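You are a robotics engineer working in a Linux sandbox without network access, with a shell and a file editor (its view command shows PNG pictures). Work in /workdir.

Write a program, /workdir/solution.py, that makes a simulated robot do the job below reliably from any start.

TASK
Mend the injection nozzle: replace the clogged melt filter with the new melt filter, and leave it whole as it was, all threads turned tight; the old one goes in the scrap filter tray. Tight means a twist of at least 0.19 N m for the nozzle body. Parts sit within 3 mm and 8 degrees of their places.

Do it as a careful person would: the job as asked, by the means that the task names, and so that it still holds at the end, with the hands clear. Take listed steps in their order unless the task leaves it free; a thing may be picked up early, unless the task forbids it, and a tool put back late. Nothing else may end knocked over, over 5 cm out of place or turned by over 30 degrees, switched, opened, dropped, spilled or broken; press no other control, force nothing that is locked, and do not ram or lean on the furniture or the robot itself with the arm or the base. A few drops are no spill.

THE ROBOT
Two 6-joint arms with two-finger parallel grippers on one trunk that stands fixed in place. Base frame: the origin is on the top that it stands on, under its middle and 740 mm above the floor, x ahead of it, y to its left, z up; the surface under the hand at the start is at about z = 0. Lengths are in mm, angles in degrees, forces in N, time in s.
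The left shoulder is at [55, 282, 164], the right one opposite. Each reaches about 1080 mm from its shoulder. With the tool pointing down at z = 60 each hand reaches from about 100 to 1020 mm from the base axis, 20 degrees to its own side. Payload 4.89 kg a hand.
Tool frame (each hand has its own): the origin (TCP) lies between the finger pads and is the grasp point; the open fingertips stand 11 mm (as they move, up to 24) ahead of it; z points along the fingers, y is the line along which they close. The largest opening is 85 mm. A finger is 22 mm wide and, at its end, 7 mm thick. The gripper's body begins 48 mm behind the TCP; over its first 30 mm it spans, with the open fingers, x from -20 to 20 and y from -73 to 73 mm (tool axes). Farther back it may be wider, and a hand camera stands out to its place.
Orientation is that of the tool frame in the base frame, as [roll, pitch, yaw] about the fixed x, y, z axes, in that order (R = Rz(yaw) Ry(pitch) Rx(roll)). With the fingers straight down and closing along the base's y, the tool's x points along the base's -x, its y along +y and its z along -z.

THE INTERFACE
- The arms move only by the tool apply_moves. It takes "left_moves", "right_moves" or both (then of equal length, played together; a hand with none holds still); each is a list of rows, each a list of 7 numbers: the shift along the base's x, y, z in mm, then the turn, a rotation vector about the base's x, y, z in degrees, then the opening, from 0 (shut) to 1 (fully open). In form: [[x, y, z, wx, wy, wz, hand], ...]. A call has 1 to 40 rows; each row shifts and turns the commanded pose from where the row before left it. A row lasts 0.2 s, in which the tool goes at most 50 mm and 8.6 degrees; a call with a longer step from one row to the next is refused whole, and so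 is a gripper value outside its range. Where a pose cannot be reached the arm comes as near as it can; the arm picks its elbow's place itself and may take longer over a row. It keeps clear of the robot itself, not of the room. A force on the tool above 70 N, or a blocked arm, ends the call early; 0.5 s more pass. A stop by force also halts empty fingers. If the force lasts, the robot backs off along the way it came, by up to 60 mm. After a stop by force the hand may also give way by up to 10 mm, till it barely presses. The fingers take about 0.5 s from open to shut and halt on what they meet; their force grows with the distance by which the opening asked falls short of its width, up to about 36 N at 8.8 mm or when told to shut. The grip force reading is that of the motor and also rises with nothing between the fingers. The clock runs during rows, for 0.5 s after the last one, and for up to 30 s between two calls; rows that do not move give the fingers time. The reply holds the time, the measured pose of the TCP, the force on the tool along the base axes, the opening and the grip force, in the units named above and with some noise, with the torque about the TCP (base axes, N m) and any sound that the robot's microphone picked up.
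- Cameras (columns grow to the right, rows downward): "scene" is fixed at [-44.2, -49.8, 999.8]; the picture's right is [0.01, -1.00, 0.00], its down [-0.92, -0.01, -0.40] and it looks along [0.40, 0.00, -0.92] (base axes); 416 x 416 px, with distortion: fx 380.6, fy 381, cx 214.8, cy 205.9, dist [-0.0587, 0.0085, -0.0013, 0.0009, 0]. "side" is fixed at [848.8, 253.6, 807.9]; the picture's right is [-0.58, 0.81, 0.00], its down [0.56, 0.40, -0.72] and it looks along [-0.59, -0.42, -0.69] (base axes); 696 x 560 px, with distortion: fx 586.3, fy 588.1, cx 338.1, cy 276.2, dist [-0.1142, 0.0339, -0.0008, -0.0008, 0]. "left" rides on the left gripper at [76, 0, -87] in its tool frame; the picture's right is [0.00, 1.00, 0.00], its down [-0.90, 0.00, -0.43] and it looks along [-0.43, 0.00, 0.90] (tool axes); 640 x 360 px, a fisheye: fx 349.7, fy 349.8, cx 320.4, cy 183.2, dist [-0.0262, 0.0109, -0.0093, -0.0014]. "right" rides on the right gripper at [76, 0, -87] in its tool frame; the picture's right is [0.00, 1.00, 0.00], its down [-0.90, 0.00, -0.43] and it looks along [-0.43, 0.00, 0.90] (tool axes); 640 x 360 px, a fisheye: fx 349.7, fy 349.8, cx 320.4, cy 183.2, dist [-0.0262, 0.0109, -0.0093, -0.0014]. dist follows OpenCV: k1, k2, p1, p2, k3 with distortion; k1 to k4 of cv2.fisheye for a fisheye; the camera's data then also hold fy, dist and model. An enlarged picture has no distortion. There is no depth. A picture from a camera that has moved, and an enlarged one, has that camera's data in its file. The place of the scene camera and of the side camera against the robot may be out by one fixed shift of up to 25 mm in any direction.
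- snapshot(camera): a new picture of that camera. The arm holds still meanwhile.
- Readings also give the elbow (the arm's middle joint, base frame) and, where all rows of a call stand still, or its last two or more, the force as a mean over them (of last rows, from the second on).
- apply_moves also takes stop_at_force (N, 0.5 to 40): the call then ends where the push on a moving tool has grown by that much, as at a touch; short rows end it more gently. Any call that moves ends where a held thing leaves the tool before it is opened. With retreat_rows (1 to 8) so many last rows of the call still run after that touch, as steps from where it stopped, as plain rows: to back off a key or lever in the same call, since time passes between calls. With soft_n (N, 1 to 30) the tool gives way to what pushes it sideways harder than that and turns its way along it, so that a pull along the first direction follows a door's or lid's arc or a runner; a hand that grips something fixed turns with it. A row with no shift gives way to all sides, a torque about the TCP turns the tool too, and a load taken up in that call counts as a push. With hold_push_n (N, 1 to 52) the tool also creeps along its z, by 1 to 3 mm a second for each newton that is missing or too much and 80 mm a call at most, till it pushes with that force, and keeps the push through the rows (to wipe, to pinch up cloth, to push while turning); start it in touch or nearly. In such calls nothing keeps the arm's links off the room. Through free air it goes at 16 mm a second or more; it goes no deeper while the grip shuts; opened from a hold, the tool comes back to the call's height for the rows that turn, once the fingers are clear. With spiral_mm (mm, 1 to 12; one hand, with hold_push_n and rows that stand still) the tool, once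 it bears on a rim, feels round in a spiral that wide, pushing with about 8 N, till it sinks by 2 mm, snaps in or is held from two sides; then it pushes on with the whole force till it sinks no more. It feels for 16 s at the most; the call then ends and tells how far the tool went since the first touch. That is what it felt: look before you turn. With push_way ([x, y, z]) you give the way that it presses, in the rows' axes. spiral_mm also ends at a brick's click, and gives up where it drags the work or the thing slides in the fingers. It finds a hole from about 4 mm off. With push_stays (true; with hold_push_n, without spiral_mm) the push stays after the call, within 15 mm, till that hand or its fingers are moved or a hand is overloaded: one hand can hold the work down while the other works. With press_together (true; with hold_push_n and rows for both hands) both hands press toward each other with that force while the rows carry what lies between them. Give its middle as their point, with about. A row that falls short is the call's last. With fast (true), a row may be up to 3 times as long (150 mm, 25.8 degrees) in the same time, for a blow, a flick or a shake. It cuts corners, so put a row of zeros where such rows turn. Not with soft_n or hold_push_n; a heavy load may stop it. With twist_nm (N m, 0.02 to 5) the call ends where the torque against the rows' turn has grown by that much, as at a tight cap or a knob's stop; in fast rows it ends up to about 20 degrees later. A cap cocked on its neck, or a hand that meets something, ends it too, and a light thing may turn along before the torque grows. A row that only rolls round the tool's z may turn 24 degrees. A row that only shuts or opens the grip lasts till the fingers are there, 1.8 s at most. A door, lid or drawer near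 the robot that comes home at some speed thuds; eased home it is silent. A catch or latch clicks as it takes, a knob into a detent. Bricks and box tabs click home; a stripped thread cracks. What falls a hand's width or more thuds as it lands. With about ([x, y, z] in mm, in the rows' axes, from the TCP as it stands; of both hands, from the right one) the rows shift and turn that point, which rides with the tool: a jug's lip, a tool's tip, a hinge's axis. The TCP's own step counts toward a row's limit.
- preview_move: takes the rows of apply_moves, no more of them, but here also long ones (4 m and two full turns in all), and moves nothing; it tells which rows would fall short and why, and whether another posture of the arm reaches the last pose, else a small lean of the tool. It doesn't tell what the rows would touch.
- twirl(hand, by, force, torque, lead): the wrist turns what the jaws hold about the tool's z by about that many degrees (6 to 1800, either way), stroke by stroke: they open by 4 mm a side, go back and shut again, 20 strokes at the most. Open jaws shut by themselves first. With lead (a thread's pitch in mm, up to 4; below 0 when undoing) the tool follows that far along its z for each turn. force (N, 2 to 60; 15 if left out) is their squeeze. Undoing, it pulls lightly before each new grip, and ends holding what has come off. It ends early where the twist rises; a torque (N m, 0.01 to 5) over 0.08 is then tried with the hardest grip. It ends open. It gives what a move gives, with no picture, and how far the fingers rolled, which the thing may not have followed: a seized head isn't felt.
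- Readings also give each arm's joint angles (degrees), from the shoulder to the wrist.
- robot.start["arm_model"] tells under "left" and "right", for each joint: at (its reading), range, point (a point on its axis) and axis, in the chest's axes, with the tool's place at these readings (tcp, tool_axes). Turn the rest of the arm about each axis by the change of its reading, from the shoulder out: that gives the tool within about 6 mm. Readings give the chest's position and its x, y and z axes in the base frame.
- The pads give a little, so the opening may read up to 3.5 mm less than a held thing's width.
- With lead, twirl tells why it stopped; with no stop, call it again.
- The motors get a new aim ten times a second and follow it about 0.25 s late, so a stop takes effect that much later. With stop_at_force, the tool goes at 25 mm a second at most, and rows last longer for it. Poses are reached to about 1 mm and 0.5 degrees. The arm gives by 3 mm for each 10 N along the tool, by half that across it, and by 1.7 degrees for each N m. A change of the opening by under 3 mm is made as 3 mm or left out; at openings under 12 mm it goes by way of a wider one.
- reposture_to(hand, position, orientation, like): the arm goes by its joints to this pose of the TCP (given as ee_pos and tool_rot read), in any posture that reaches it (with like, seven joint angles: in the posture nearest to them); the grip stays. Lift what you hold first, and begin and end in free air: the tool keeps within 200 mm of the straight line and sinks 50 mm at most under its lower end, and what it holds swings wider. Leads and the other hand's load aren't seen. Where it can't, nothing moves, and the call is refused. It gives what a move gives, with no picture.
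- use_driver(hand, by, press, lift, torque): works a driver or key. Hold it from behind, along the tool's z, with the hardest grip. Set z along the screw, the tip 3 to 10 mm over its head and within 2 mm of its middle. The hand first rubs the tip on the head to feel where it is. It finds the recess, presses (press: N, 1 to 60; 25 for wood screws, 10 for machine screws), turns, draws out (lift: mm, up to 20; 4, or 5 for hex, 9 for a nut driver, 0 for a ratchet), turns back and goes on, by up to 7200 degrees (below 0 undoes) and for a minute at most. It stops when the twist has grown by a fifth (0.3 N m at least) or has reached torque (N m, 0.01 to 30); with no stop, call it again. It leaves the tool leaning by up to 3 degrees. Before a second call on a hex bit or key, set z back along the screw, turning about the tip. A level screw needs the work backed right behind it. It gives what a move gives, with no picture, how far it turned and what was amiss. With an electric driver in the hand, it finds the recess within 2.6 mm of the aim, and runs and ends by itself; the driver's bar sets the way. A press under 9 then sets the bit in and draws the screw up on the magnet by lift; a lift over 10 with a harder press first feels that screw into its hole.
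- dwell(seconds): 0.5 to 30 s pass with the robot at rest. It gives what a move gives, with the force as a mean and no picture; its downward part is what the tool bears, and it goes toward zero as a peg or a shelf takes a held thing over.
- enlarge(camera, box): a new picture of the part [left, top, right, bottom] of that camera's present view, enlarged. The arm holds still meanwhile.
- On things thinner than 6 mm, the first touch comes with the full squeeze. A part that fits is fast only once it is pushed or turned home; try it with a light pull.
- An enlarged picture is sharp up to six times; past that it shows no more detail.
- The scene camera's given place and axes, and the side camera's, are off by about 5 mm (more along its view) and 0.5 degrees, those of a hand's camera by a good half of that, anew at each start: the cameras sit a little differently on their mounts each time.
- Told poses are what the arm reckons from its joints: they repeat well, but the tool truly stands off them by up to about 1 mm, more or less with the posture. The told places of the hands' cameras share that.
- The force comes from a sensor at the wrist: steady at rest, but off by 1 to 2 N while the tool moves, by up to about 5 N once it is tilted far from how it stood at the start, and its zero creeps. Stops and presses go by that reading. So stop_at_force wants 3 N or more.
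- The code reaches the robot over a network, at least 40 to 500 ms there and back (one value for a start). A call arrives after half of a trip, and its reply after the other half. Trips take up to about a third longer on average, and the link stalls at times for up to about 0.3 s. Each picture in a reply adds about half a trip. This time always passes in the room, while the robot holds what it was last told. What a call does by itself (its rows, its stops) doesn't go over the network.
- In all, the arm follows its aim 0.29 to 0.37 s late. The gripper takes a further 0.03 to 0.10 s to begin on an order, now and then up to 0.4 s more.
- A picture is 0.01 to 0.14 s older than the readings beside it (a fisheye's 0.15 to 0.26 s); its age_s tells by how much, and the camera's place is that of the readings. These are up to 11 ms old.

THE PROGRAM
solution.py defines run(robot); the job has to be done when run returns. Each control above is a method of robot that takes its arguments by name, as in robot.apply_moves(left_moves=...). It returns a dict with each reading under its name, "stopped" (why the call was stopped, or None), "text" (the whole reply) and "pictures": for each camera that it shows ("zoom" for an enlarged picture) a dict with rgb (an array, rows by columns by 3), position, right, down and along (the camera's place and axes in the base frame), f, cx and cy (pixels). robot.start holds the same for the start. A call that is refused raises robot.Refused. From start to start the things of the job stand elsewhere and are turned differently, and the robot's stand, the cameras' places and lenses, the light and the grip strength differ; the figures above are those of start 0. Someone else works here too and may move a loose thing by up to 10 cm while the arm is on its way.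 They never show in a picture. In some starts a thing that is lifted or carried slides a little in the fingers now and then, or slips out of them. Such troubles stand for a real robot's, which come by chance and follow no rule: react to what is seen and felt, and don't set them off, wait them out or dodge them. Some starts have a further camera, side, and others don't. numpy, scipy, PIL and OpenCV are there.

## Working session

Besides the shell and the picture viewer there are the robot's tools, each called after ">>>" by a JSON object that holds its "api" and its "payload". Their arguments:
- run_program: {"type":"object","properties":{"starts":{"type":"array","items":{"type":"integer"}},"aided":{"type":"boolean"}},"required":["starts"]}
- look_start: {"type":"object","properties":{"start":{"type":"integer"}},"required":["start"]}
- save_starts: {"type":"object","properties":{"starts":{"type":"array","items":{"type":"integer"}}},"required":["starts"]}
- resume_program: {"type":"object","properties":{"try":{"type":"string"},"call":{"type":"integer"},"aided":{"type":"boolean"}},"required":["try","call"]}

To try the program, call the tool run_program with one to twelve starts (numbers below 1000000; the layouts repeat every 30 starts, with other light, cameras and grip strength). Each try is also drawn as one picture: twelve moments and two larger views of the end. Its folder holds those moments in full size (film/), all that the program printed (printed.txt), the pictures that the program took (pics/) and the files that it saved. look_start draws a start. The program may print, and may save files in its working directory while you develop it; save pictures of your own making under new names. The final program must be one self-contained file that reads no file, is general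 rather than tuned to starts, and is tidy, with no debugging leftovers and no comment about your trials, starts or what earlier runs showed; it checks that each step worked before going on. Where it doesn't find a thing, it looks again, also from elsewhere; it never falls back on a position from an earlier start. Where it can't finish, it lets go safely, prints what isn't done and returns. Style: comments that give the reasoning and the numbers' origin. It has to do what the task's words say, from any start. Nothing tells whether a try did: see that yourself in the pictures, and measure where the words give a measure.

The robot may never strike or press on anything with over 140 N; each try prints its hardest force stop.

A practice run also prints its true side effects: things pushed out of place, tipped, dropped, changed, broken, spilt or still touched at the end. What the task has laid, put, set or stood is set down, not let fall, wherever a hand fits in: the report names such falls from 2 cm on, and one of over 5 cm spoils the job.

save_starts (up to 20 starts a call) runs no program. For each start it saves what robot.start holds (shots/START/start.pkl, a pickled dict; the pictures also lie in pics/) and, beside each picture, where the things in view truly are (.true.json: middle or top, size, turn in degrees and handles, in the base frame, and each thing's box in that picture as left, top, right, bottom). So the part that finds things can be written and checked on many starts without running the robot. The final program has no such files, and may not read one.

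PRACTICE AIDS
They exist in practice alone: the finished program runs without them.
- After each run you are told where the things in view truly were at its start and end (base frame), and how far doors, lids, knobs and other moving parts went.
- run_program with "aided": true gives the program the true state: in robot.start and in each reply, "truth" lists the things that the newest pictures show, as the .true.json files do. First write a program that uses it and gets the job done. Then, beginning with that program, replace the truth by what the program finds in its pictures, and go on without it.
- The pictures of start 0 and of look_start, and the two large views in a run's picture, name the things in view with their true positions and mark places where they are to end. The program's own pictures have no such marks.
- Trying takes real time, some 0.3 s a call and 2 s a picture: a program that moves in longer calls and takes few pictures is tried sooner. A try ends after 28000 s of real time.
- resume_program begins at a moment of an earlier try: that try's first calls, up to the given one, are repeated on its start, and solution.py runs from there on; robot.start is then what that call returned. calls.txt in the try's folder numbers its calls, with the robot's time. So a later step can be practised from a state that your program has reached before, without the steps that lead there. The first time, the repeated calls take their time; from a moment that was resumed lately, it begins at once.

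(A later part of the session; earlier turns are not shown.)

```bash
cd /workdir && ls && wc -l src/* && cat build.sh && cat src/a_base.py src/b_flat.py
```

```text
__pycache__
build.sh
dl.py
dv.py
e1.py
e2.py
e3.py
e4.py
e5.py
e6.py
e7.py
e8.py
e9.py
edit.py
f0.txt
f1.txt
fake.py
fakeall.py
g1.py
g2.py
lib0.py
mont.py
patch.py
pics
resume.txt
runs
sh.sh
shots
solution.py
src
src_bak_027
src_bak_030
src_v1
st.py
start0
summ.py
summ2.py
t1.py
t10.py
t11.py
t12.py
t13.py
t14.py
t15.py
t2.py
t3.py
t4.py
t5.py
t6.py
t7.py
t8.py
t9.py
tr.py
v
v1.py
v2.py
v3.py
v4.py
v5.py
v6.py
v7.py
w1.py
w2.py
w3.py
w4.py
w5.py
w6.py
w7.py
w8.py
   175 src/a_base.py
   100 src/b_flat.py
   228 src/c_round.py
   282 src/d_arm.py
   199 src/e_cell.py
   263 src/f_look.py
   491 src/g_job.py
    37 src/x1.py
    79 src/z_dev.py
    30 src/z_drop.py
    40 src/z_res.py
  1924 total
#!/bin/sh
# ./build.sh [extra files]; with no extra files the log lines are stripped
cd /workdir/src
if [ -z "$1" ]; then cat a_base.py b_flat.py c_round.py d_arm.py e_cell.py f_look.py g_job.py | grep -v '^ *log(' > ../solution.py
else cat a_base.py b_flat.py c_round.py d_arm.py e_cell.py f_look.py g_job.py "$@" > ../solution.py; fi
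python3 -m py_compile ../solution.py
"""Replace the melt filter of an injection nozzle.

The nozzle stands tip up on a fixture. Its heater band slides off upward, its body unscrews from a threaded
stub, and the filter stands loose in that stub. So, as the leaflet draws it: band off, body off, old filter
into the scrap tray, new filter in, body on and tight, band on.

Every place is found in the pictures, and looked at again from close by just before a hand goes there. Only the
things' sizes and colours are given; they were measured in the hand cameras' pictures. Moves are planned against
a model of both arms and of all that was found. Each step checks its result, and is tried again from wherever
its part then is. Lengths are in mm and angles in degrees, in the base frame.
"""

import collections
import contextlib
import itertools
import math

import cv2
import numpy as np
from scipy.optimize import least_squares
from scipy.spatial.transform import Rotation

UP = np.array([0.0, 0.0, 1.0])
TABLE_COLOUR = (0.22, 0.42, 4.7)  # logarithms of red/green, green/blue and green, in an average picture


class Failed(Exception):
    """A step that could not be done; the text says which."""


class NoRoom(Failed):
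    """No pose or way was found in which the arm clears everything."""


class Gone(Failed):
    """A part that shows from nowhere, so that trying again is of no use."""


def turn(axis, degrees):
    """Rotation matrices about one base axis, for one angle or an array of them."""
    a = np.radians(np.asarray(degrees, float))
    i, j = {"x": (1, 2), "y": (2, 0), "z": (0, 1)}[axis]
    m = np.zeros(a.shape + (3, 3)) + np.eye(3)
    m[..., i, i] = m[..., j, j] = np.cos(a)
    m[..., j, i] = np.sin(a)
    m[..., i, j] = -np.sin(a)
    return m


def wrap(degrees, period=360.0):
    return (degrees + period / 2) % period - period / 2


def bearing(axis):
    """Compass direction of a unit vector, and its angle from the upright."""
    return np.degrees([math.atan2(axis[1], axis[0]), math.acos(axis[2])])


def ramp(x, low, high):
    return np.clip((x - low) / (high - low), 0.0, 1.0)


def grid(*axes):
    """Every combination of the given values, one per row."""
    return np.stack(np.meshgrid(*axes, indexing="ij"), -1).reshape(-1, len(axes)).astype(float)


def span(reach, step):
    n = int(round(reach / step))
    return np.arange(-n, n + 1) * float(step)


class View:
    """A picture and the camera that took it. The views of one camera share how the table last looked in it."""

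    def __init__(self, data, trim=np.zeros(6), table=None):
        self.data = data
        self.table = list(TABLE_COLOUR) if table is None else table
        self.rgb = np.asarray(data["rgb"])
        self.clear = np.ones(self.rgb.shape[:2], np.float32)
        self.maps, self.edge_maps = {}, {}
        self.retrim(trim)

    def retrim(self, trim):
        """Correct the told place of the camera: a shift (mm) and a turn (degrees) in its own axes."""
        axes = np.column_stack([self.data[k] for k in ("right", "down", "along")]).astype(float)
        self.origin = np.asarray(self.data["position"], float) + axes @ trim[:3]
        self.axes = axes @ Rotation.from_rotvec(trim[3:], degrees=True).as_matrix()

    def pixels(self, points):
        d = self.data
        p = (np.asarray(points, np.float32) - self.origin.astype(np.float32)) @ self.axes.astype(np.float32)
        x, y, z = p[..., 0], p[..., 1], np.maximum(p[..., 2], 1.0)
        k = [float(c) for c in d.get("dist", ())]
        if d.get("model") == "fisheye":
            r = np.maximum(np.hypot(x, y), 1e-6)
            t = np.arctan2(r, z)
            s = np.minimum(t * t, 1.5)
            gain = t * (1 + s * (k[0] + s * (k[1] + s * (k[2] + s * k[3])))) / r
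            a, b = x * gain, y * gain
        else:
            a, b = x / z, y / z
            if k:
                s = np.minimum(a * a + b * b, 1.5)  # the polynomial folds back far outside the picture
                gain = 1 + s * (k[0] + s * (k[1] + s * k[4]))
                a, b = (a * gain + 2 * k[2] * a * b + k[3] * (s + 2 * a * a),
                        b * gain + 2 * k[3] * a * b + k[2] * (s + 2 * b * b))
        return np.stack([d["f"] * a + d["cx"], d.get("fy", d["f"]) * b + d["cy"]], -1).astype(np.float32)

    def scale(self, point):
        """Pixels per mm at a point."""
        offset = np.asarray(point, float) - self.origin
        return self.data["f"] / (np.linalg.norm(offset) if self.data.get("model") else offset @ self.axes[:, 2])

    def hide(self, centres, radii):
        """Mark what these balls cover as not worth looking at."""
        depth = (centres - self.origin) @ self.axes[:, 2]
        uv = self.pixels(centres)
        sizes = self.data["f"] * radii / np.maximum(depth, 1)
        for (u, v), size in zip(uv[depth > 30], sizes[depth > 30]):
            cv2.circle(self.clear, (int(u), int(v)), int(size), 0, -1)

    @staticmethod
    def read(image, uv):
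        """Values of an image at pixel positions of shape (rows, columns, 2); 0 outside it."""
        return np.concatenate([cv2.remap(image, np.ascontiguousarray(uv[i:i + 30000]), None, cv2.INTER_LINEAR)
                               for i in range(0, len(uv), 30000)])  # the most rows that OpenCV takes

    def colour(self, name):
        """How well each pixel fits a material, 0 to 1.

        Log ratios of the channels do not change with exposure or shadow. In (red/green, green/blue)
        the teal paint lies near (-0.7, 0.05), the red tray near (1.5, 0.2), paper near (0.03, 0.05),
        steel near (0.06, 0.17) and the burnt crust of the clogged filter near (0.25, 0.25), once the
        brown table is put at (0.28, 0.45). The ramps lie about halfway between these.
        """
        if not self.maps:
            r, g, b = np.log(cv2.GaussianBlur(self.rgb.astype(np.float32), (0, 0), 0.8) + 6).transpose(2, 0, 1)
            rg, gb = r - g, g - b
            brown = (rg > 0.08) & (rg < 0.55) & (gb > np.maximum(rg + 0.08, 0.22)) & (gb < 0.8)
            if brown.mean() > 0.12:  # only the table is that wide, so it tells the colour cast and the exposure
                self.table[:] = [np.median(channel[brown]) for channel in (rg, gb, g)]
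            rg0, gb0, g0 = self.table
            rg, gb = rg - rg0 + 0.28, gb - gb0 + 0.45
            lit = ramp(g - g0, -1.5, -1.0)
            self.maps.update(
                redness=rg,
                white=ramp(b - g0 + gb0, 0.1, 0.8) * ramp(-np.abs(rg + gb - 0.2), -0.5, -0.3),
                teal=ramp(-rg, 0.08, 0.3) * ramp(gb, -0.35, -0.15) * ramp(g0 - g, -0.3, 0.0),
                red=ramp(rg, 0.65, 0.95) * ramp(-gb, -0.9, -0.6),
                paper=ramp(-np.abs(rg + gb - 0.1), -0.4, -0.25) * ramp(g - g0, -0.4, 0.0),
                burnt=ramp(-np.abs(rg - 0.28), -0.16, -0.09) * ramp(rg - gb, -0.12, -0.06) * ramp(g0 - g, 0.15, 0.4),
                table=ramp(-np.hypot(rg - 0.28, 0.7 * (gb - 0.45)), -0.26, -0.14) * lit)
            self.maps["foreign"] = 1 - np.max([self.maps[k] for k in ("table", "teal", "red")], 0)
        return self.maps[name].astype(np.float32, copy=False)

    def edges(self, blur):
        """Edge map as (cos, sin) of twice the gradient's angle, scaled from 0 (flat) to 1 (a stark edge)."""
        blur = 0.7 * 1.15 ** round(math.log(max(blur / 0.7, 1), 1.15))
        if blur not in self.edge_maps:
            self.edge_maps = dict(list(self.edge_maps.items())[-4:])  # they are large, so few are kept
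            image = np.log(cv2.GaussianBlur(self.rgb.astype(np.float32), (0, 0), blur) + 12)
            gx, gy = (cv2.Sobel(image, cv2.CV_32F, *order) * (blur / 8) for order in ((1, 0), (0, 1)))
            xx, yy, xy = (gx * gx).sum(2), (gy * gy).sum(2), (gx * gy).sum(2)
            strength = np.sqrt(xx + yy) + 1e-6
            gain = 1 / (strength * (strength + 0.08))  # a step of about 12 % in brightness counts half
            self.edge_maps[blur] = np.dstack([(xx - yy) * gain, 2 * xy * gain]).astype(np.float32)
        return self.edge_maps[blur]

    def along_edges(self, points, tangents, blur):
        """Agreement (-1 to 1) of the picture's edges with lines through points, and how far each is in sight."""
        uv = self.pixels(points)
        du, dv = np.moveaxis(self.pixels(points + 0.3 * tangents) - uv, -1, 0)
        cos, sin = np.moveaxis(self.read(self.edges(blur), uv), -1, 0)
        return (cos * (dv * dv - du * du) - sin * 2 * du * dv) / (du * du + dv * dv + 1e-9), self.read(self.clear, uv)


# Things known by their colours. A pattern is a list of (material, weight, points in the thing's axes).

def rectangle(half_u, half_v, z, step):
    """Points along the edge of a level rectangle."""
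    u = np.linspace(-half_u, half_u, int(2 * half_u / step) + 2)
    v = np.linspace(-half_v, half_v, int(2 * half_v / step) + 2)[1:-1]
    return np.vstack([grid(u, [-half_v, half_v], [z]), grid([-half_u, half_u], v, [z])])


def on_board(points):
    """From (across, down) on the leaflet's sheet to its own axes: 420 x 303 mm, leaning back 30 degrees."""
    across, down = np.asarray(points, float).T
    return np.column_stack([across - 210, 55 - 0.5 * down, 263 - 0.866 * down])


PLATE = [("teal", 1.0, rectangle(56, 36, 11, 18)),  # 124 x 84 mm, 11 mm thick
         ("table", 0.6, rectangle(74, 54, 0, 30)),
         ("teal", -0.6, rectangle(70, 50, 8, 24)),
         ("teal", -0.2, grid([-10, 10], [-10, 10], [50]))]
SCREWED = [("teal", 1.0, np.vstack([grid([-59, -45, 45, 59], [-32, 32], [12]),  # the same plate, by its four screws
                                    grid([-52, 52], [-39, -25, 25, 39], [12])])),
           ("teal", -1.0, grid([-54.5, -49.5, 49.5, 54.5], [-34.5, -29.5, 29.5, 34.5], [13])),
           ("teal", -0.5, rectangle(65, 45, 8, 20))]
TRAY = [("red", 1.0, np.vstack([rectangle(63, 43, 24, 20), rectangle(62, 42, 1, 20), rectangle(30, 15, 4, 30)])),
        ("red", -0.5, rectangle(73, 53, 12, 20))]  # 130 x 90 x 25 mm
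BLOCK = [("paper", 1.0, np.vstack([rectangle(41, 16, 18, 10), grid([0], [-8, 0, 8], [18])])),  # 90 x 40 x 18 mm
         ("table", 0.7, rectangle(57, 32, 5, 16)),
         ("paper", -0.5, rectangle(53, 28, 12, 16))]
# The leaflet is blank paper between its drawings, with none round it and the table in front.
DRAWINGS = on_board(np.vstack([[(35, 108), (119, 108), (77, 125), (176, 261), (248, 261), (212, 279)],
                               grid([297, 320, 376, 400], [204, 236, 268])]))  # the pictures of the teal plate
LEAFLET = [("teal", 0.3, DRAWINGS), ("paper", -0.4, DRAWINGS),
           ("paper", 0.8, on_board(np.vstack([grid([12, 142, 275], [55, 110, 160, 215, 285]),
                                              grid([408], [75, 115, 155]), grid([60, 170, 250], [190]),
                                              grid([310, 370], [15, 294]), grid([100, 180], [65])]))),
           ("paper", -0.3, on_board(np.vstack([grid([-12, 432], np.linspace(20, 290, 6)),
                                               grid(np.linspace(10, 410, 8), [-14, 320])]))),
           ("table", 0.3, on_board(grid(np.linspace(10, 410, 8), [325])))]


def shown(views, material, points):
    """How well points (rows, columns, 3) fit a material, over the views that show them."""
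    total, count = 0.0, 0.0
    for view in views:
        uv = view.pixels(points)
        clear = view.read(view.clear, uv)
        total, count = total + clear * view.read(view.colour(material), uv), count + clear
    return total / np.maximum(count, 1)


def pattern_score(views, pattern, poses):
    """Fit of a pattern at poses (x, y, yaw), about 1 where it is seen whole."""
    scores = []
    for part in np.array_split(poses, len(poses) // 5000 + 1):
        axes = turn("z", part[:, 2]).transpose(0, 2, 1).astype(np.float32)
        origin = (part * (1, 1, 0))[:, None].astype(np.float32)
        scores.append(sum(weight * shown(views, material, points.astype(np.float32) @ axes + origin).mean(1)
                          for material, weight, points in pattern))
    return np.concatenate(scores) / sum(max(weight, 0) for _, weight, _ in pattern)


def peaks(poses, scores, count, apart):
    """The best poses that lie well apart from each other."""
    found, scores = [], scores.copy()
    while len(found) < count and np.isfinite(scores.max()):
        found.append(poses[np.argmax(scores)])
        scores[np.linalg.norm(poses[:, :2] - found[-1][:2], axis=1) < apart] = -np.inf
    return found


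def climb(score, pose, steps, rounds):
    """Search round a pose on ever finer grids; returns the best pose and its score."""
    steps = np.array(steps, float)
    for _ in range(rounds):
        poses = pose + grid(*[span(2 * s, s) if s else [0] for s in steps])
        scores = score(poses)
        pose = poses[scores > scores.max() - 1e-4].mean(0)  # colour scores have flat tops
        steps /= 2
    return pose, float(scores.max())


def find_pattern(views, pattern, centre, reach, yaws, step=12):
    """Best (x, y, yaw) of a pattern within reach of a centre, and its score."""
    def score(poses):
        return pattern_score(views, pattern, poses)

    poses = grid(centre[0] + span(reach, step), centre[1] + span(reach, step), yaws)
    turn_step = (yaws[1] - yaws[0]) / 2
    return max((climb(score, pose, (step / 2, step / 2, turn_step), 3)
                for pose in peaks(poses, score(poses), 5, 3 * step)), key=lambda found: found[1])


def shoved(views, pattern, place):
    """The place of a light thing that may have been pushed: the known one, unless another fits clearly better."""
    if place is None:
        return None
    found, score = find_pattern(views, pattern, place, 100, place[2] + span(40, 10), 10)
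    return found if score > max(0.45, pattern_score(views, pattern, place[None])[0] + 0.1) else place
```

```bash
cd /workdir && cat src/g_job.py
```

```text
class Handling(Looking):
    """Picking the parts up and putting them down."""

    @staticmethod
    def low_grasp(part, point, depth, yaw, tilt, aside=0):
        """The pose in which the leading corner of the pads goes some depth past a point of a lying part's axis."""
        depth = min(depth, part.width / 2 - 2.5, point[2] - 2.5)  # 2.5 mm short of what the part lies on
        pose = np.array([0, 0, 0, yaw, tilt], float)
        corner = (aside - 11 * np.sign(tilt), 0, fingertips(part.across(pose)))
        pose[:3] = point - depth * UP - tool_axes(pose) @ corner
        return pose

    def grasps(self, hand, part, tilts=TILTS):
        """Poses in which a hand can take a part across its width, the best first."""
        if not part.lying:
            return hand.facing(part.foot + part.grip * UP, tilts)
        # Best is a slant toward the part's top by half the turn that will stand it up.
        axes = [part.axis, -part.axis] if part.reversible and part.axis[2] < 0.3 else [part.axis]
        poses = []
        for share, depth, side, axis in itertools.product((0.5, 0.4, 0.6, 0, -0.25, 0.25, -0.5), (15, 4), (1, -1), axes):
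            toward, lean = bearing(axis)
            waist = part.middle + (part.waist - part.height / 2) * axis
            poses.append(self.low_grasp(part, waist, depth, toward + 90 * (1 - side), side * share * lean))
        return np.array(poses)

    def end_grasps(self, hand, part):
        """Poses that take a short lying part by its ends, for when it has rolled up against something."""
        toward, _ = bearing(part.axis)
        return np.array([self.low_grasp(part, part.middle, 5, toward + side, tilt, aside)
                         for tilt in TILTS for aside in ((0,) if tilt else (0, 6, -6)) for side in (90, -90)])

    def fetch(self, part, plans, hands=None):
        """Pick a part up. plans(hand) gives options, each a grasp and the poses that must be possible after it."""
        hands = hands or self.hands[:1]
        for _ in range(4):
            for hand in [] if part.lying else hands:
                with contextlib.suppress(NoRoom):
                    return self.pick(hand, part, plans)
            takers = [(hand, option[-1][4]) for hand in hands for option in plans(hand)]
            if not takers:
                break
            self.ferry(part, *takers[0])
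        raise NoRoom("the %s cannot be taken as it has to be" % part.name)

    def ferry(self, part, taker, tilt):
        """Move a part, by whichever hand and grasp will do, to stand where a hand can take it at a tilt."""
        if not part.lying:
            self.spurned.append(part.foot)
        by_ends = [(self.end_grasps, False), (self.end_grasps, True)] if part.lying and part.height < 65 else []
        for (grasps, snug), hand in itertools.product([(self.grasps, False), *by_ends, (self.grasps, True)], self.hands):
            try:
                self.pick(hand, part, lambda hand: grasps(hand, part)[:, None], snug)
            except NoRoom:
                continue
            self.lift(hand)
            self.park(hand, taker, tilt)
            return self.find_lost()
        raise NoRoom("neither hand reaches the %s" % part.name)

    def pick(self, hand, part, plans, snug=False):
        """Look at a part from just over it, go down round it and shut the fingers; returns the hand.

        A snug pick opens less, and lets the fingers brush what stands beside the part.
        """
        for _ in range(4):
            options = np.array(plans(hand))
            if not len(options):
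                raise NoRoom("the %s cannot be taken where it has to go" % part.name)
            size = part.across(options[0, 0])
            opening = size + (9 if snug else 20)
            tool = np.vstack([gripper_balls(size)[:12], gripper_balls(opening)])  # the fingers shut and open
            tool[:24, 3] -= 9 * snug
            tried = [any((np.abs(grasp - pose) < (10, 10, 10, 25, 25)).all() for pose in self.blocked)
                     for grasp in hand.unwound(options[:, 0])]
            options = options if all(tried) else options[np.logical_not(tried)]
            top = self.stack_top() if self.mounted(part) else part.top[2] + part.lying * part.radius
            lifted = options[:, :1] + (0, 0, CARRY + (top - part.foot[2] if self.mounted(part) else 0), 0, 0)
            options = np.concatenate([options, lifted, backed(options[:, :1], top - options[:, :1, 2] + 70)], 1)
            grasp, *later, above = self.choose(hand, options, tool, [part])
            hand.jaws(opening)
            self.travel(hand, above, then=[grasp, *later])
            foot, yaw = part.foot, part.yaw
            if not part.lying and not self.measure(hand, part):
                break
            if np.linalg.norm(part.foot - foot) > 5 or abs(wrap(part.yaw - yaw)) > 12 and part is self.band:
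                continue
            grasp[:3] += part.foot - foot
            near = backed(grasp, top - grasp[2] + 32)  # the fingertips are still over the part's top
            stopped = hand.follow([near], 10, still=0) or hand.follow([grasp], 5, stop_at_force=8)
            if not stopped and self.shut_on(hand, part, grasp):
                return hand
            self.blocked.append(grasp)
            hand.jaws(opening)
            hand.follow([above], 10)
            break
        raise self.lose(part, part.foot, "the %s is not where it was" % part.name)

    @staticmethod
    def lose(part, place, why):
        """Note that a part has to be searched for; returns the failure to raise."""
        part.foot, part.lost_at = None, place
        return Failed(why)

    def shut_on(self, hand, part, grasp):
        """Shut the fingers; returns whether they stopped at the part's size."""
        hand.settle(grasp)
        hand.jaws(0)
        log("took", part.name, hand.width, hand.pose - grasp, hand.force)
        terminal = 6 if part is self.band and part.lying else 0  # it may stick out sideways
        if not -2.5 < hand.width - part.across(grasp) < 2 + terminal:
            return False
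        hand.grip, part.foot = Grip(part, hand.pose, hand.width), None
        return True

    @staticmethod
    def let_go(hand, xy, z, margin=20):
        """Open in two steps, since a sudden opening can flick a light part."""
        part = hand.grip.part
        part.stand(xy, z)
        part.yaw, hand.grip = hand.pose[3] + hand.grip.yaw, None
        hand.jaws(hand.width + 5, part.width + margin)
        return part

    def release(self, hand, xy, z):
        """Let go, draw back and see that the part stands where it was left."""
        part = self.let_go(hand, xy, z)
        top = self.stack_top() if self.mounted(part) else part.top[2]
        self.draw_back(hand, top + 70)
        if not self.measure(hand, part):
            raise self.lose(part, part.foot, "the %s did not stay where it was put" % part.name)

    def lift(self, hand):
        """Draw the held part straight up, until it is clear of the fixture or the tray."""
        foot = hand.grip.foot(hand.pose)
        under = np.linalg.norm(foot[:2] - self.plate[:2]) < 15
        height = max(self.stack_top() + COMFORT + 2 if under else CARRY, foot[2] + 15)
        stopped = hand.follow([hand.pose + (0, 0, height - foot[2], 0, 0)], 5, still=0, stop_at_force=30)
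        log("lifted", hand.grip.part.name, hand.force, hand.width, stopped)
        self.check_load(hand)
        if stopped:
            raise Failed("the %s is caught as it rises" % hand.grip.part.name)

    def lower(self, hand, z, force):
        """Go down until the held part bears on something; returns how far its foot then is over height z.

        It may have slid up between the fingers, so the way goes on 20 mm past that height.
        """
        def over():
            return hand.grip.foot(hand.pose)[2] - z

        stopped = over() > 12 and hand.follow([hand.pose - (0, 0, over() - 8, 0, 0)], 5, 0, stop_at_force=force + 1)
        stopped = stopped or hand.follow([hand.pose - (0, 0, over() + 20, 0, 0)], 1.5, 0, stop_at_force=force)
        log("lowered", hand.grip.part.name, over(), hand.pose, hand.force, hand.width, bool(stopped))
        self.check_load(hand)
        if not stopped and abs(over()) > 2.5:
            raise NoRoom("the %s found no footing" % hand.grip.part.name)
        return over()

    def set_down(self, hand, z):
        if self.lower(hand, z, 4) > CARRY + 1:
            self.spurned.append(hand.pose)
            raise Failed("something is in the way under the %s" % hand.grip.part.name)
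        self.release(hand, hand.grip.foot(hand.pose), z)

    def free_spots(self, hand, tilt):
        """Bare table near the fixture where a hand has room to pick a part up at a tilt, the best first."""
        spots = grid(self.plate[0] + span(300, 15), self.plate[1] + span(300, 15), [0])
        disc = np.array([turn("z", a) @ (r, 0, 0) for a in range(0, 360, 30) for r in (15, 35, 55)], np.float32)
        table = np.max([shown([view], "table", spots[:, None] + disc) for view in self.overview], 0)
        spots = spots[np.sort(table, 1)[:, 1] > 0.5]
        gap = self.distance(spots + 10 * UP)
        others = [self.plate, *self.spurned] + [part.foot for part in self.parts if part.foot is not None]
        apart = np.linalg.norm(spots[:, None, :2] - [place[:2] for place in others], axis=2)
        # 125 mm keeps the camera, which stands out 107 mm, off the other parts at any yaw.
        cost = apart[:, 0] + 5 * np.maximum(125 - apart.min(1), 0) + 5 * np.maximum(55 - gap, 0)
        least = np.inf
        for some in np.array_split(np.argsort(cost), len(spots) // 40 + 1):
            if not len(some) or cost[some[0]] > least + 60:  # none of the rest can come near the best
                cost[some] += 150
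                continue
            poses = np.array([(x, y, 40, hand.heading((x, y)) + yaw, tilt) for x, y, _ in spots[some]
                              for yaw in range(-150, 151, 30)])
            cramped = (self.room(hand, poses, gripper_balls(63)) < COMFORT - 1).reshape(len(some), -1).mean(1)
            cost[some] += 150 * cramped + 1000 * (cramped == 1)
            least = min(least, cost[some].min())
        return spots[np.argsort(cost)[:200]]

    def park(self, hand, taker=None, tilt=0):
        """Stand the held part on a free spot of the table, for the working hand or another taker."""
        grip, spots = hand.grip, self.free_spots(taker or self.hands[0], tilt)
        if not grip.can_stand:
            return self.lay_down(hand, spots)
        options = [[grip.pose(spot, z, yaw) for z in (1, CARRY, 100)] for some in np.array_split(spots, 20)
                   for turns in (slice(0, 7), slice(7, None)) for spot in some for yaw in hand.yaws(spot)[turns]]
        down, above, _ = self.choose(hand, options, hand.tool(20))
        log("parking", grip.part.name, down)
        self.travel(hand, above, then=[down])
        self.set_down(hand, 0)

    def lay_down(self, hand, spots):
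        """Lay a part that cannot be stood up from this hold on a free spot, turned so that it can from the next."""
        slant = -45 * np.sign(hand.grip.tilt)
        stages = (50, hand.pose[4]), (30, hand.pose[4]), (30, slant), (120, slant)
        options = [[(x, y, z, yaw, tilt) for z, tilt in stages] for x, y, _ in spots for yaw in hand.yaws((x, y))]
        above, down, *_ = self.choose(hand, options, gripper_balls(hand.width + 20))
        self.travel(hand, above, then=[down])
        self.abandon(hand)

    def mount(self, hand, yaws):
        """Carry the held part over the fixture, at one of some yaws, and lower it until it rests."""
        grip, part = hand.grip, hand.grip.part
        top, z = self.stack_top(), part.rest
        options = [[grip.pose(self.plate, height, yaw) for height in (top + COMFORT + 2, top + 5, z)] for yaw in yaws]
        above, near, down = self.choose(hand, options, hand.tool(20))
        self.travel(hand, above, then=[down])
        hand.follow([near], 10, stop_at_force=6)
        hand.settle(near)
        over = self.lower(hand, z, 6)
        for spiral in (3, 5):
            # It is on the rim, or has slid down in the fingers. Higher up, it hangs too far askew to be felt in.
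            if 2.5 < over < part.rim - z + 8:
                hand.send([], still=10, hold_push_n=10, spiral_mm=spiral, push_way=[0, 0, -1])
                self.check_load(hand)
                over = grip.foot(hand.pose)[2] - z
                log("spiral", over, hand.pose - down, hand.force)
        if over > min(part.rim - z - 4, 12) or np.linalg.norm((hand.pose - down)[:2]) > 9:
            raise Failed("the %s does not go home" % part.name)
        self.release(hand, self.plate, z)

    @staticmethod
    def abandon(hand):
        """Give up a hold. If the part is still between the fingers, first bring it down on what is under it."""
        part = hand.grip.part
        part.lost_at, hand.grip = hand.grip.foot(hand.pose), None
        if hand.width > 3:
            hand.follow([at_height(hand.pose, 20)], 1.5, 0, stop_at_force=4)
            hand.jaws(hand.width + 5, hand.width + 20)

    def recover(self):
        """After a step has failed: put down what is held, and find what is lost."""
        for hand in self.hands:
            if hand.grip:
                hand.send([], still=3)
                if abs(hand.width - hand.grip.width) > 3:
                    self.abandon(hand)
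                else:
                    self.lift(hand)
                    self.park(hand)
        self.find_lost()

    def find_lost(self):
        for part in self.parts:
            if part.foot is None and part.lost_at is not None:
                self.search(part, part.lost_at)


PITCH = 2.0  # mm a turn: the body rises 6 mm in the three turns that free it
TIGHT = 0.19  # N m, as the task asks


class Job(Handling):
    """The steps. Each begins from wherever its part is, so that it can be tried again."""

    band_home = body_home = None  # the yaws that they had when they were first taken

    def at_fixture(self, part, z, yaw):
        return np.array([*self.plate[:2], z + part.grip, yaw, 0.0])

    def band_grasps(self):
        """Yaws at which the fingers miss the terminal; first those at which the camera sees it."""
        return [self.band.yaw + side + more for side in (180, 0) for more in (0, 20, -20, 40, -40)]

    def take_off_band(self):
        band = self.band
        if self.mounted(band):
            hand = self.fetch(band, lambda hand: [[self.at_fixture(band, band.foot[2], yaw)]
                                                  for yaw in self.band_grasps()])
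            self.band_home = band.yaw if self.band_home is None else self.band_home
            self.lift(hand)
            self.park(hand)

    def stroke(self):
        """The lowest and highest yaw between which the hand can turn the body."""
        hand, body = self.hands[0], self.body
        heading = hand.heading(self.plate)
        options = [[self.at_fixture(body, body.seat, heading + yaw) for yaw in np.linspace(a, a + size, 21)]
                   for size in (300, 240, 180, 120, 60) for a in np.arange(-150, 151 - size, 30)]
        poses = self.choose(hand, options, gripper_balls(body.width + 20))
        return poses[0, 3], poses[-1, 3]

    def take_body(self, yaw, yaws):
        """Grip the body on its thread, with the other arm clear of a stroke over these yaws."""
        body = self.body
        return self.pick(self.hands[0], body,
                         lambda hand: [[self.at_fixture(body, body.foot[2], each) for each in (yaw, *yaws)]])

    def regrip(self, hand, yaw, z):
        """Let the body go, turn the wrist back and take it again."""
        body = self.let_go(hand, self.plate, z, margin=12)
        hand.roll(yaw - hand.pose[3], 0, 23)
        grasp = self.at_fixture(body, z, yaw)
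        hand.follow([grasp], 10)
        if not self.shut_on(hand, body, grasp):
            raise Failed("the nozzle body cannot be gripped again")

    def take_off_body(self):
        body = self.body
        if not self.mounted(body):
            return
        low, high = self.stroke()
        z = body.foot[2]
        hand = self.take_body(low, np.linspace(low, high, 7))
        self.body_home = body.yaw if self.body_home is None else self.body_home
        left = (body.rest - z) / PITCH * 360 + 40  # degrees to the thread's end, and a little past it
        for _ in range(40):
            if left > 5:
                if hand.pose[3] > high - 5:
                    self.regrip(hand, low, z)
                before = hand.pose[3]
                hand.roll(min(high - before, left), PITCH, 15, still=1)
                log("undo", left, hand.pose, hand.force, hand.torque)
                left -= hand.pose[3] - before
                z = min(z + PITCH * (hand.pose[3] - before) / 360, body.rest)
            elif hand.follow([hand.pose + (0, 0, 6, 0, 0)], 1.5, 0, stop_at_force=14):  # 5 N of that is its weight
                self.check_load(hand)
                hand.follow([self.at_fixture(body, z, hand.pose[3])], 5)
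                left = 120
            else:
                self.lift(hand)
                return self.park(hand)
        self.let_go(hand, self.plate, z)
        raise Failed("the nozzle body does not come off its thread")

    def tray_places(self, hand, tilt):
        """Poses that stand the old filter in the tray, in its middle if that can be reached."""
        spots = placed(grid([0, 20, -20, 35, -35], [0, 15, -15], [TRAY_FLOOR + self.old.grip]), self.tray)
        poses = np.concatenate([hand.facing(spot, [tilt]) for spot in spots])
        return np.stack([poses, poses + (0, 0, 45, 0, 0)], 1)

    def onward_plans(self, hand, part, places):
        """Options for a filter, which may be turned on the way but must keep its tilt in the hand."""
        options = []
        for tilt in TILTS:
            try:
                place = self.choose(hand, places(hand, tilt), gripper_balls(part.width + 20), [part])
            except NoRoom:
                continue
            options += [[grasp, *place] for grasp in self.grasps(hand, part, [tilt])]
        return options

    def scrap_old_filter(self):
        old = self.old
        if self.in_tray(old):
            return
        hand = self.fetch(old, lambda hand: self.onward_plans(hand, old, self.tray_places), self.hands)
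        self.lift(hand)
        for _ in range(3):
            down, above = self.choose(hand, self.tray_places(hand, hand.grip.tilt), hand.tool(20))
            self.travel(hand, above, then=[down])
            # The tray is loose. The hand hides more than half of it, so it need only fit as well as it does anywhere.
            view = hand.glance()
            _, there = find_pattern([view], TRAY, self.tray, 4, self.tray[2] + span(4, 4), 4)
            _, best = find_pattern([view], TRAY, self.tray, 140, np.arange(0, 180, 30), 20)
            log("tray", _, best, "known", self.tray, there)
            if there > max(0.2, best - 0.12):
                self.set_down(hand, TRAY_FLOOR)
                if self.in_tray(old):
                    return
                raise Failed("the clogged filter is not in the tray")
            self.find_tray([view], self.tray, 140)
        raise Failed("the scrap tray does not stay put")

    def fit_new_filter(self):
        new = self.new

        def places(hand, tilt):
            poses = hand.facing((*self.plate[:2], new.seat + new.grip), [tilt])
            return np.stack([poses, poses + (0, 0, 30, 0, 0)], 1)

        if not self.mounted(new):
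            hand = self.fetch(new, lambda hand: self.onward_plans(hand, new, places))
            self.lift(hand)
            self.mount(hand, hand.yaws(self.plate))

    def put_back(self, part, yaws, home):
        """Take a part at one of yaws() and mount it turned as it was at home."""
        hand = self.fetch(part, lambda hand: [[(*part.foot[:2], part.foot[2] + part.grip, yaw, 0),
                                               self.at_fixture(part, part.rest, yaw + home - part.yaw)]
                                              for yaw in yaws(hand)])
        self.lift(hand)
        self.mount(hand, [home - hand.grip.yaw])

    def screw_on_body(self):
        body = self.body
        if not self.mounted(body):
            # The thread takes wherever the body is set on, and is tight some 6 degrees short of three turns later.
            self.put_back(body, lambda hand: hand.yaws(body.foot), self.body_home - 6)
        low, high = self.stroke()
        z = body.foot[2]
        hand = self.take_body(high, np.linspace(low, high, 7))
        zero, slow, twist = hand.torque[2], 0, 0.0
        for _ in range(60):
            if hand.pose[3] < low + 8:
                self.regrip(hand, high, z)
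            before = hand.pose[3]
            if slow:  # once the twist has risen, go on in small steps and read it at rest
                hand.roll(-5, PITCH, 2, still=3)
                twist = hand.torque[2] - zero
                slow = slow + 1 if twist > 0.05 or slow < 4 else 0
            else:
                slow = int(bool(hand.roll(low - before, PITCH, 12, still=2, twist_nm=0.12, soft_n=3)))
            z = max(z + PITCH * (hand.pose[3] - before) / 360, body.seat)
            log("do up", slow, (body.rest - z) * 180, hand.pose, hand.force, hand.torque, twist)
            if twist > 0.15 and z > body.seat + PITCH / 2:  # stiff half a turn or more too soon: cocked
                self.release(hand, self.plate, z)
                self.take_off_body()
                raise Failed("the nozzle body does not run down its thread")
            if twist > 1.5 * TIGHT or slow > 15:  # half as much again covers the sensor's error
                break
        held = hand.torque[2]
        self.release(hand, self.plate, body.seat)
        log("tight", held - hand.torque[2])
        if held - hand.torque[2] < TIGHT + 0.02:  # the sensor's zero creeps, so compare with the empty hand
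            raise Failed("the nozzle body is not tight")

    def slide_on_band(self):
        band = self.band
        if not self.mounted(band):
            self.put_back(band, lambda hand: self.band_grasps(), self.band_home)
        for _ in range(3):  # being round, it can roll a little between the pads
            error = wrap(self.band_home - band.yaw)
            log("band yaw", band.yaw, self.band_home)
            if abs(error) < 3.5:
                return
            hand = self.pick(self.hands[0], band, lambda hand: [
                [self.at_fixture(band, band.seat, yaw + more) for more in (0, error)] for yaw in self.band_grasps()])
            hand.roll(wrap(self.band_home - band.yaw), 0, 5, still=2)
            self.release(hand, self.plate, band.seat)
        raise Failed("the heater band's terminal does not point as it did")

    def stand_clear(self):
        for hand in self.hands:
            if hand.pose[2] < 250:
                self.travel(hand, hand.unwound(hand.rests()[0]))

    def persist(self, step):
        """Do a step, in up to eight attempts."""
        self.margin = 0.0
        for tries_left in range(7, -1, -1):
            try:
                self.recover()
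                return step()
            except Failed as why:
                log("FAILED", step.__name__, str(why))
                if not tries_left or isinstance(why, Gone):
                    raise
                if isinstance(why, NoRoom):  # plan differently next time
                    self.margin = (self.margin + 8) % 24

    def steps(self):
        return [(self.survey, "find the things"),
                (self.take_off_band, "take the heater band off"),
                (self.take_off_body, "unscrew the nozzle body"),
                (self.scrap_old_filter, "put the clogged filter in the scrap tray"),
                (self.fit_new_filter, "put the new filter in"),
                (self.screw_on_body, "screw the nozzle body on tight"),
                (self.slide_on_band, "put the heater band back"),
                (self.stand_clear, "take the hands clear")]

    def give_up(self):
        """Set down what is held and raise the hands, as far as that can still be done."""
        self.floor = self.margin = 0.0
        for hand in self.hands:
            with contextlib.suppress(Failed, self.robot.Refused):
                if hand.grip:
                    self.abandon(hand)
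                self.draw_back(hand, 200)


def run(robot):
    job = Job(robot)
    steps = job.steps()
    try:
        while steps:
            job.persist(steps[0][0])
            steps.pop(0)
    except (Failed, robot.Refused) as why:
        print("Stopped because %s. Not done: %s." % (why, "; ".join(words for _, words in steps)))
        job.give_up()
```

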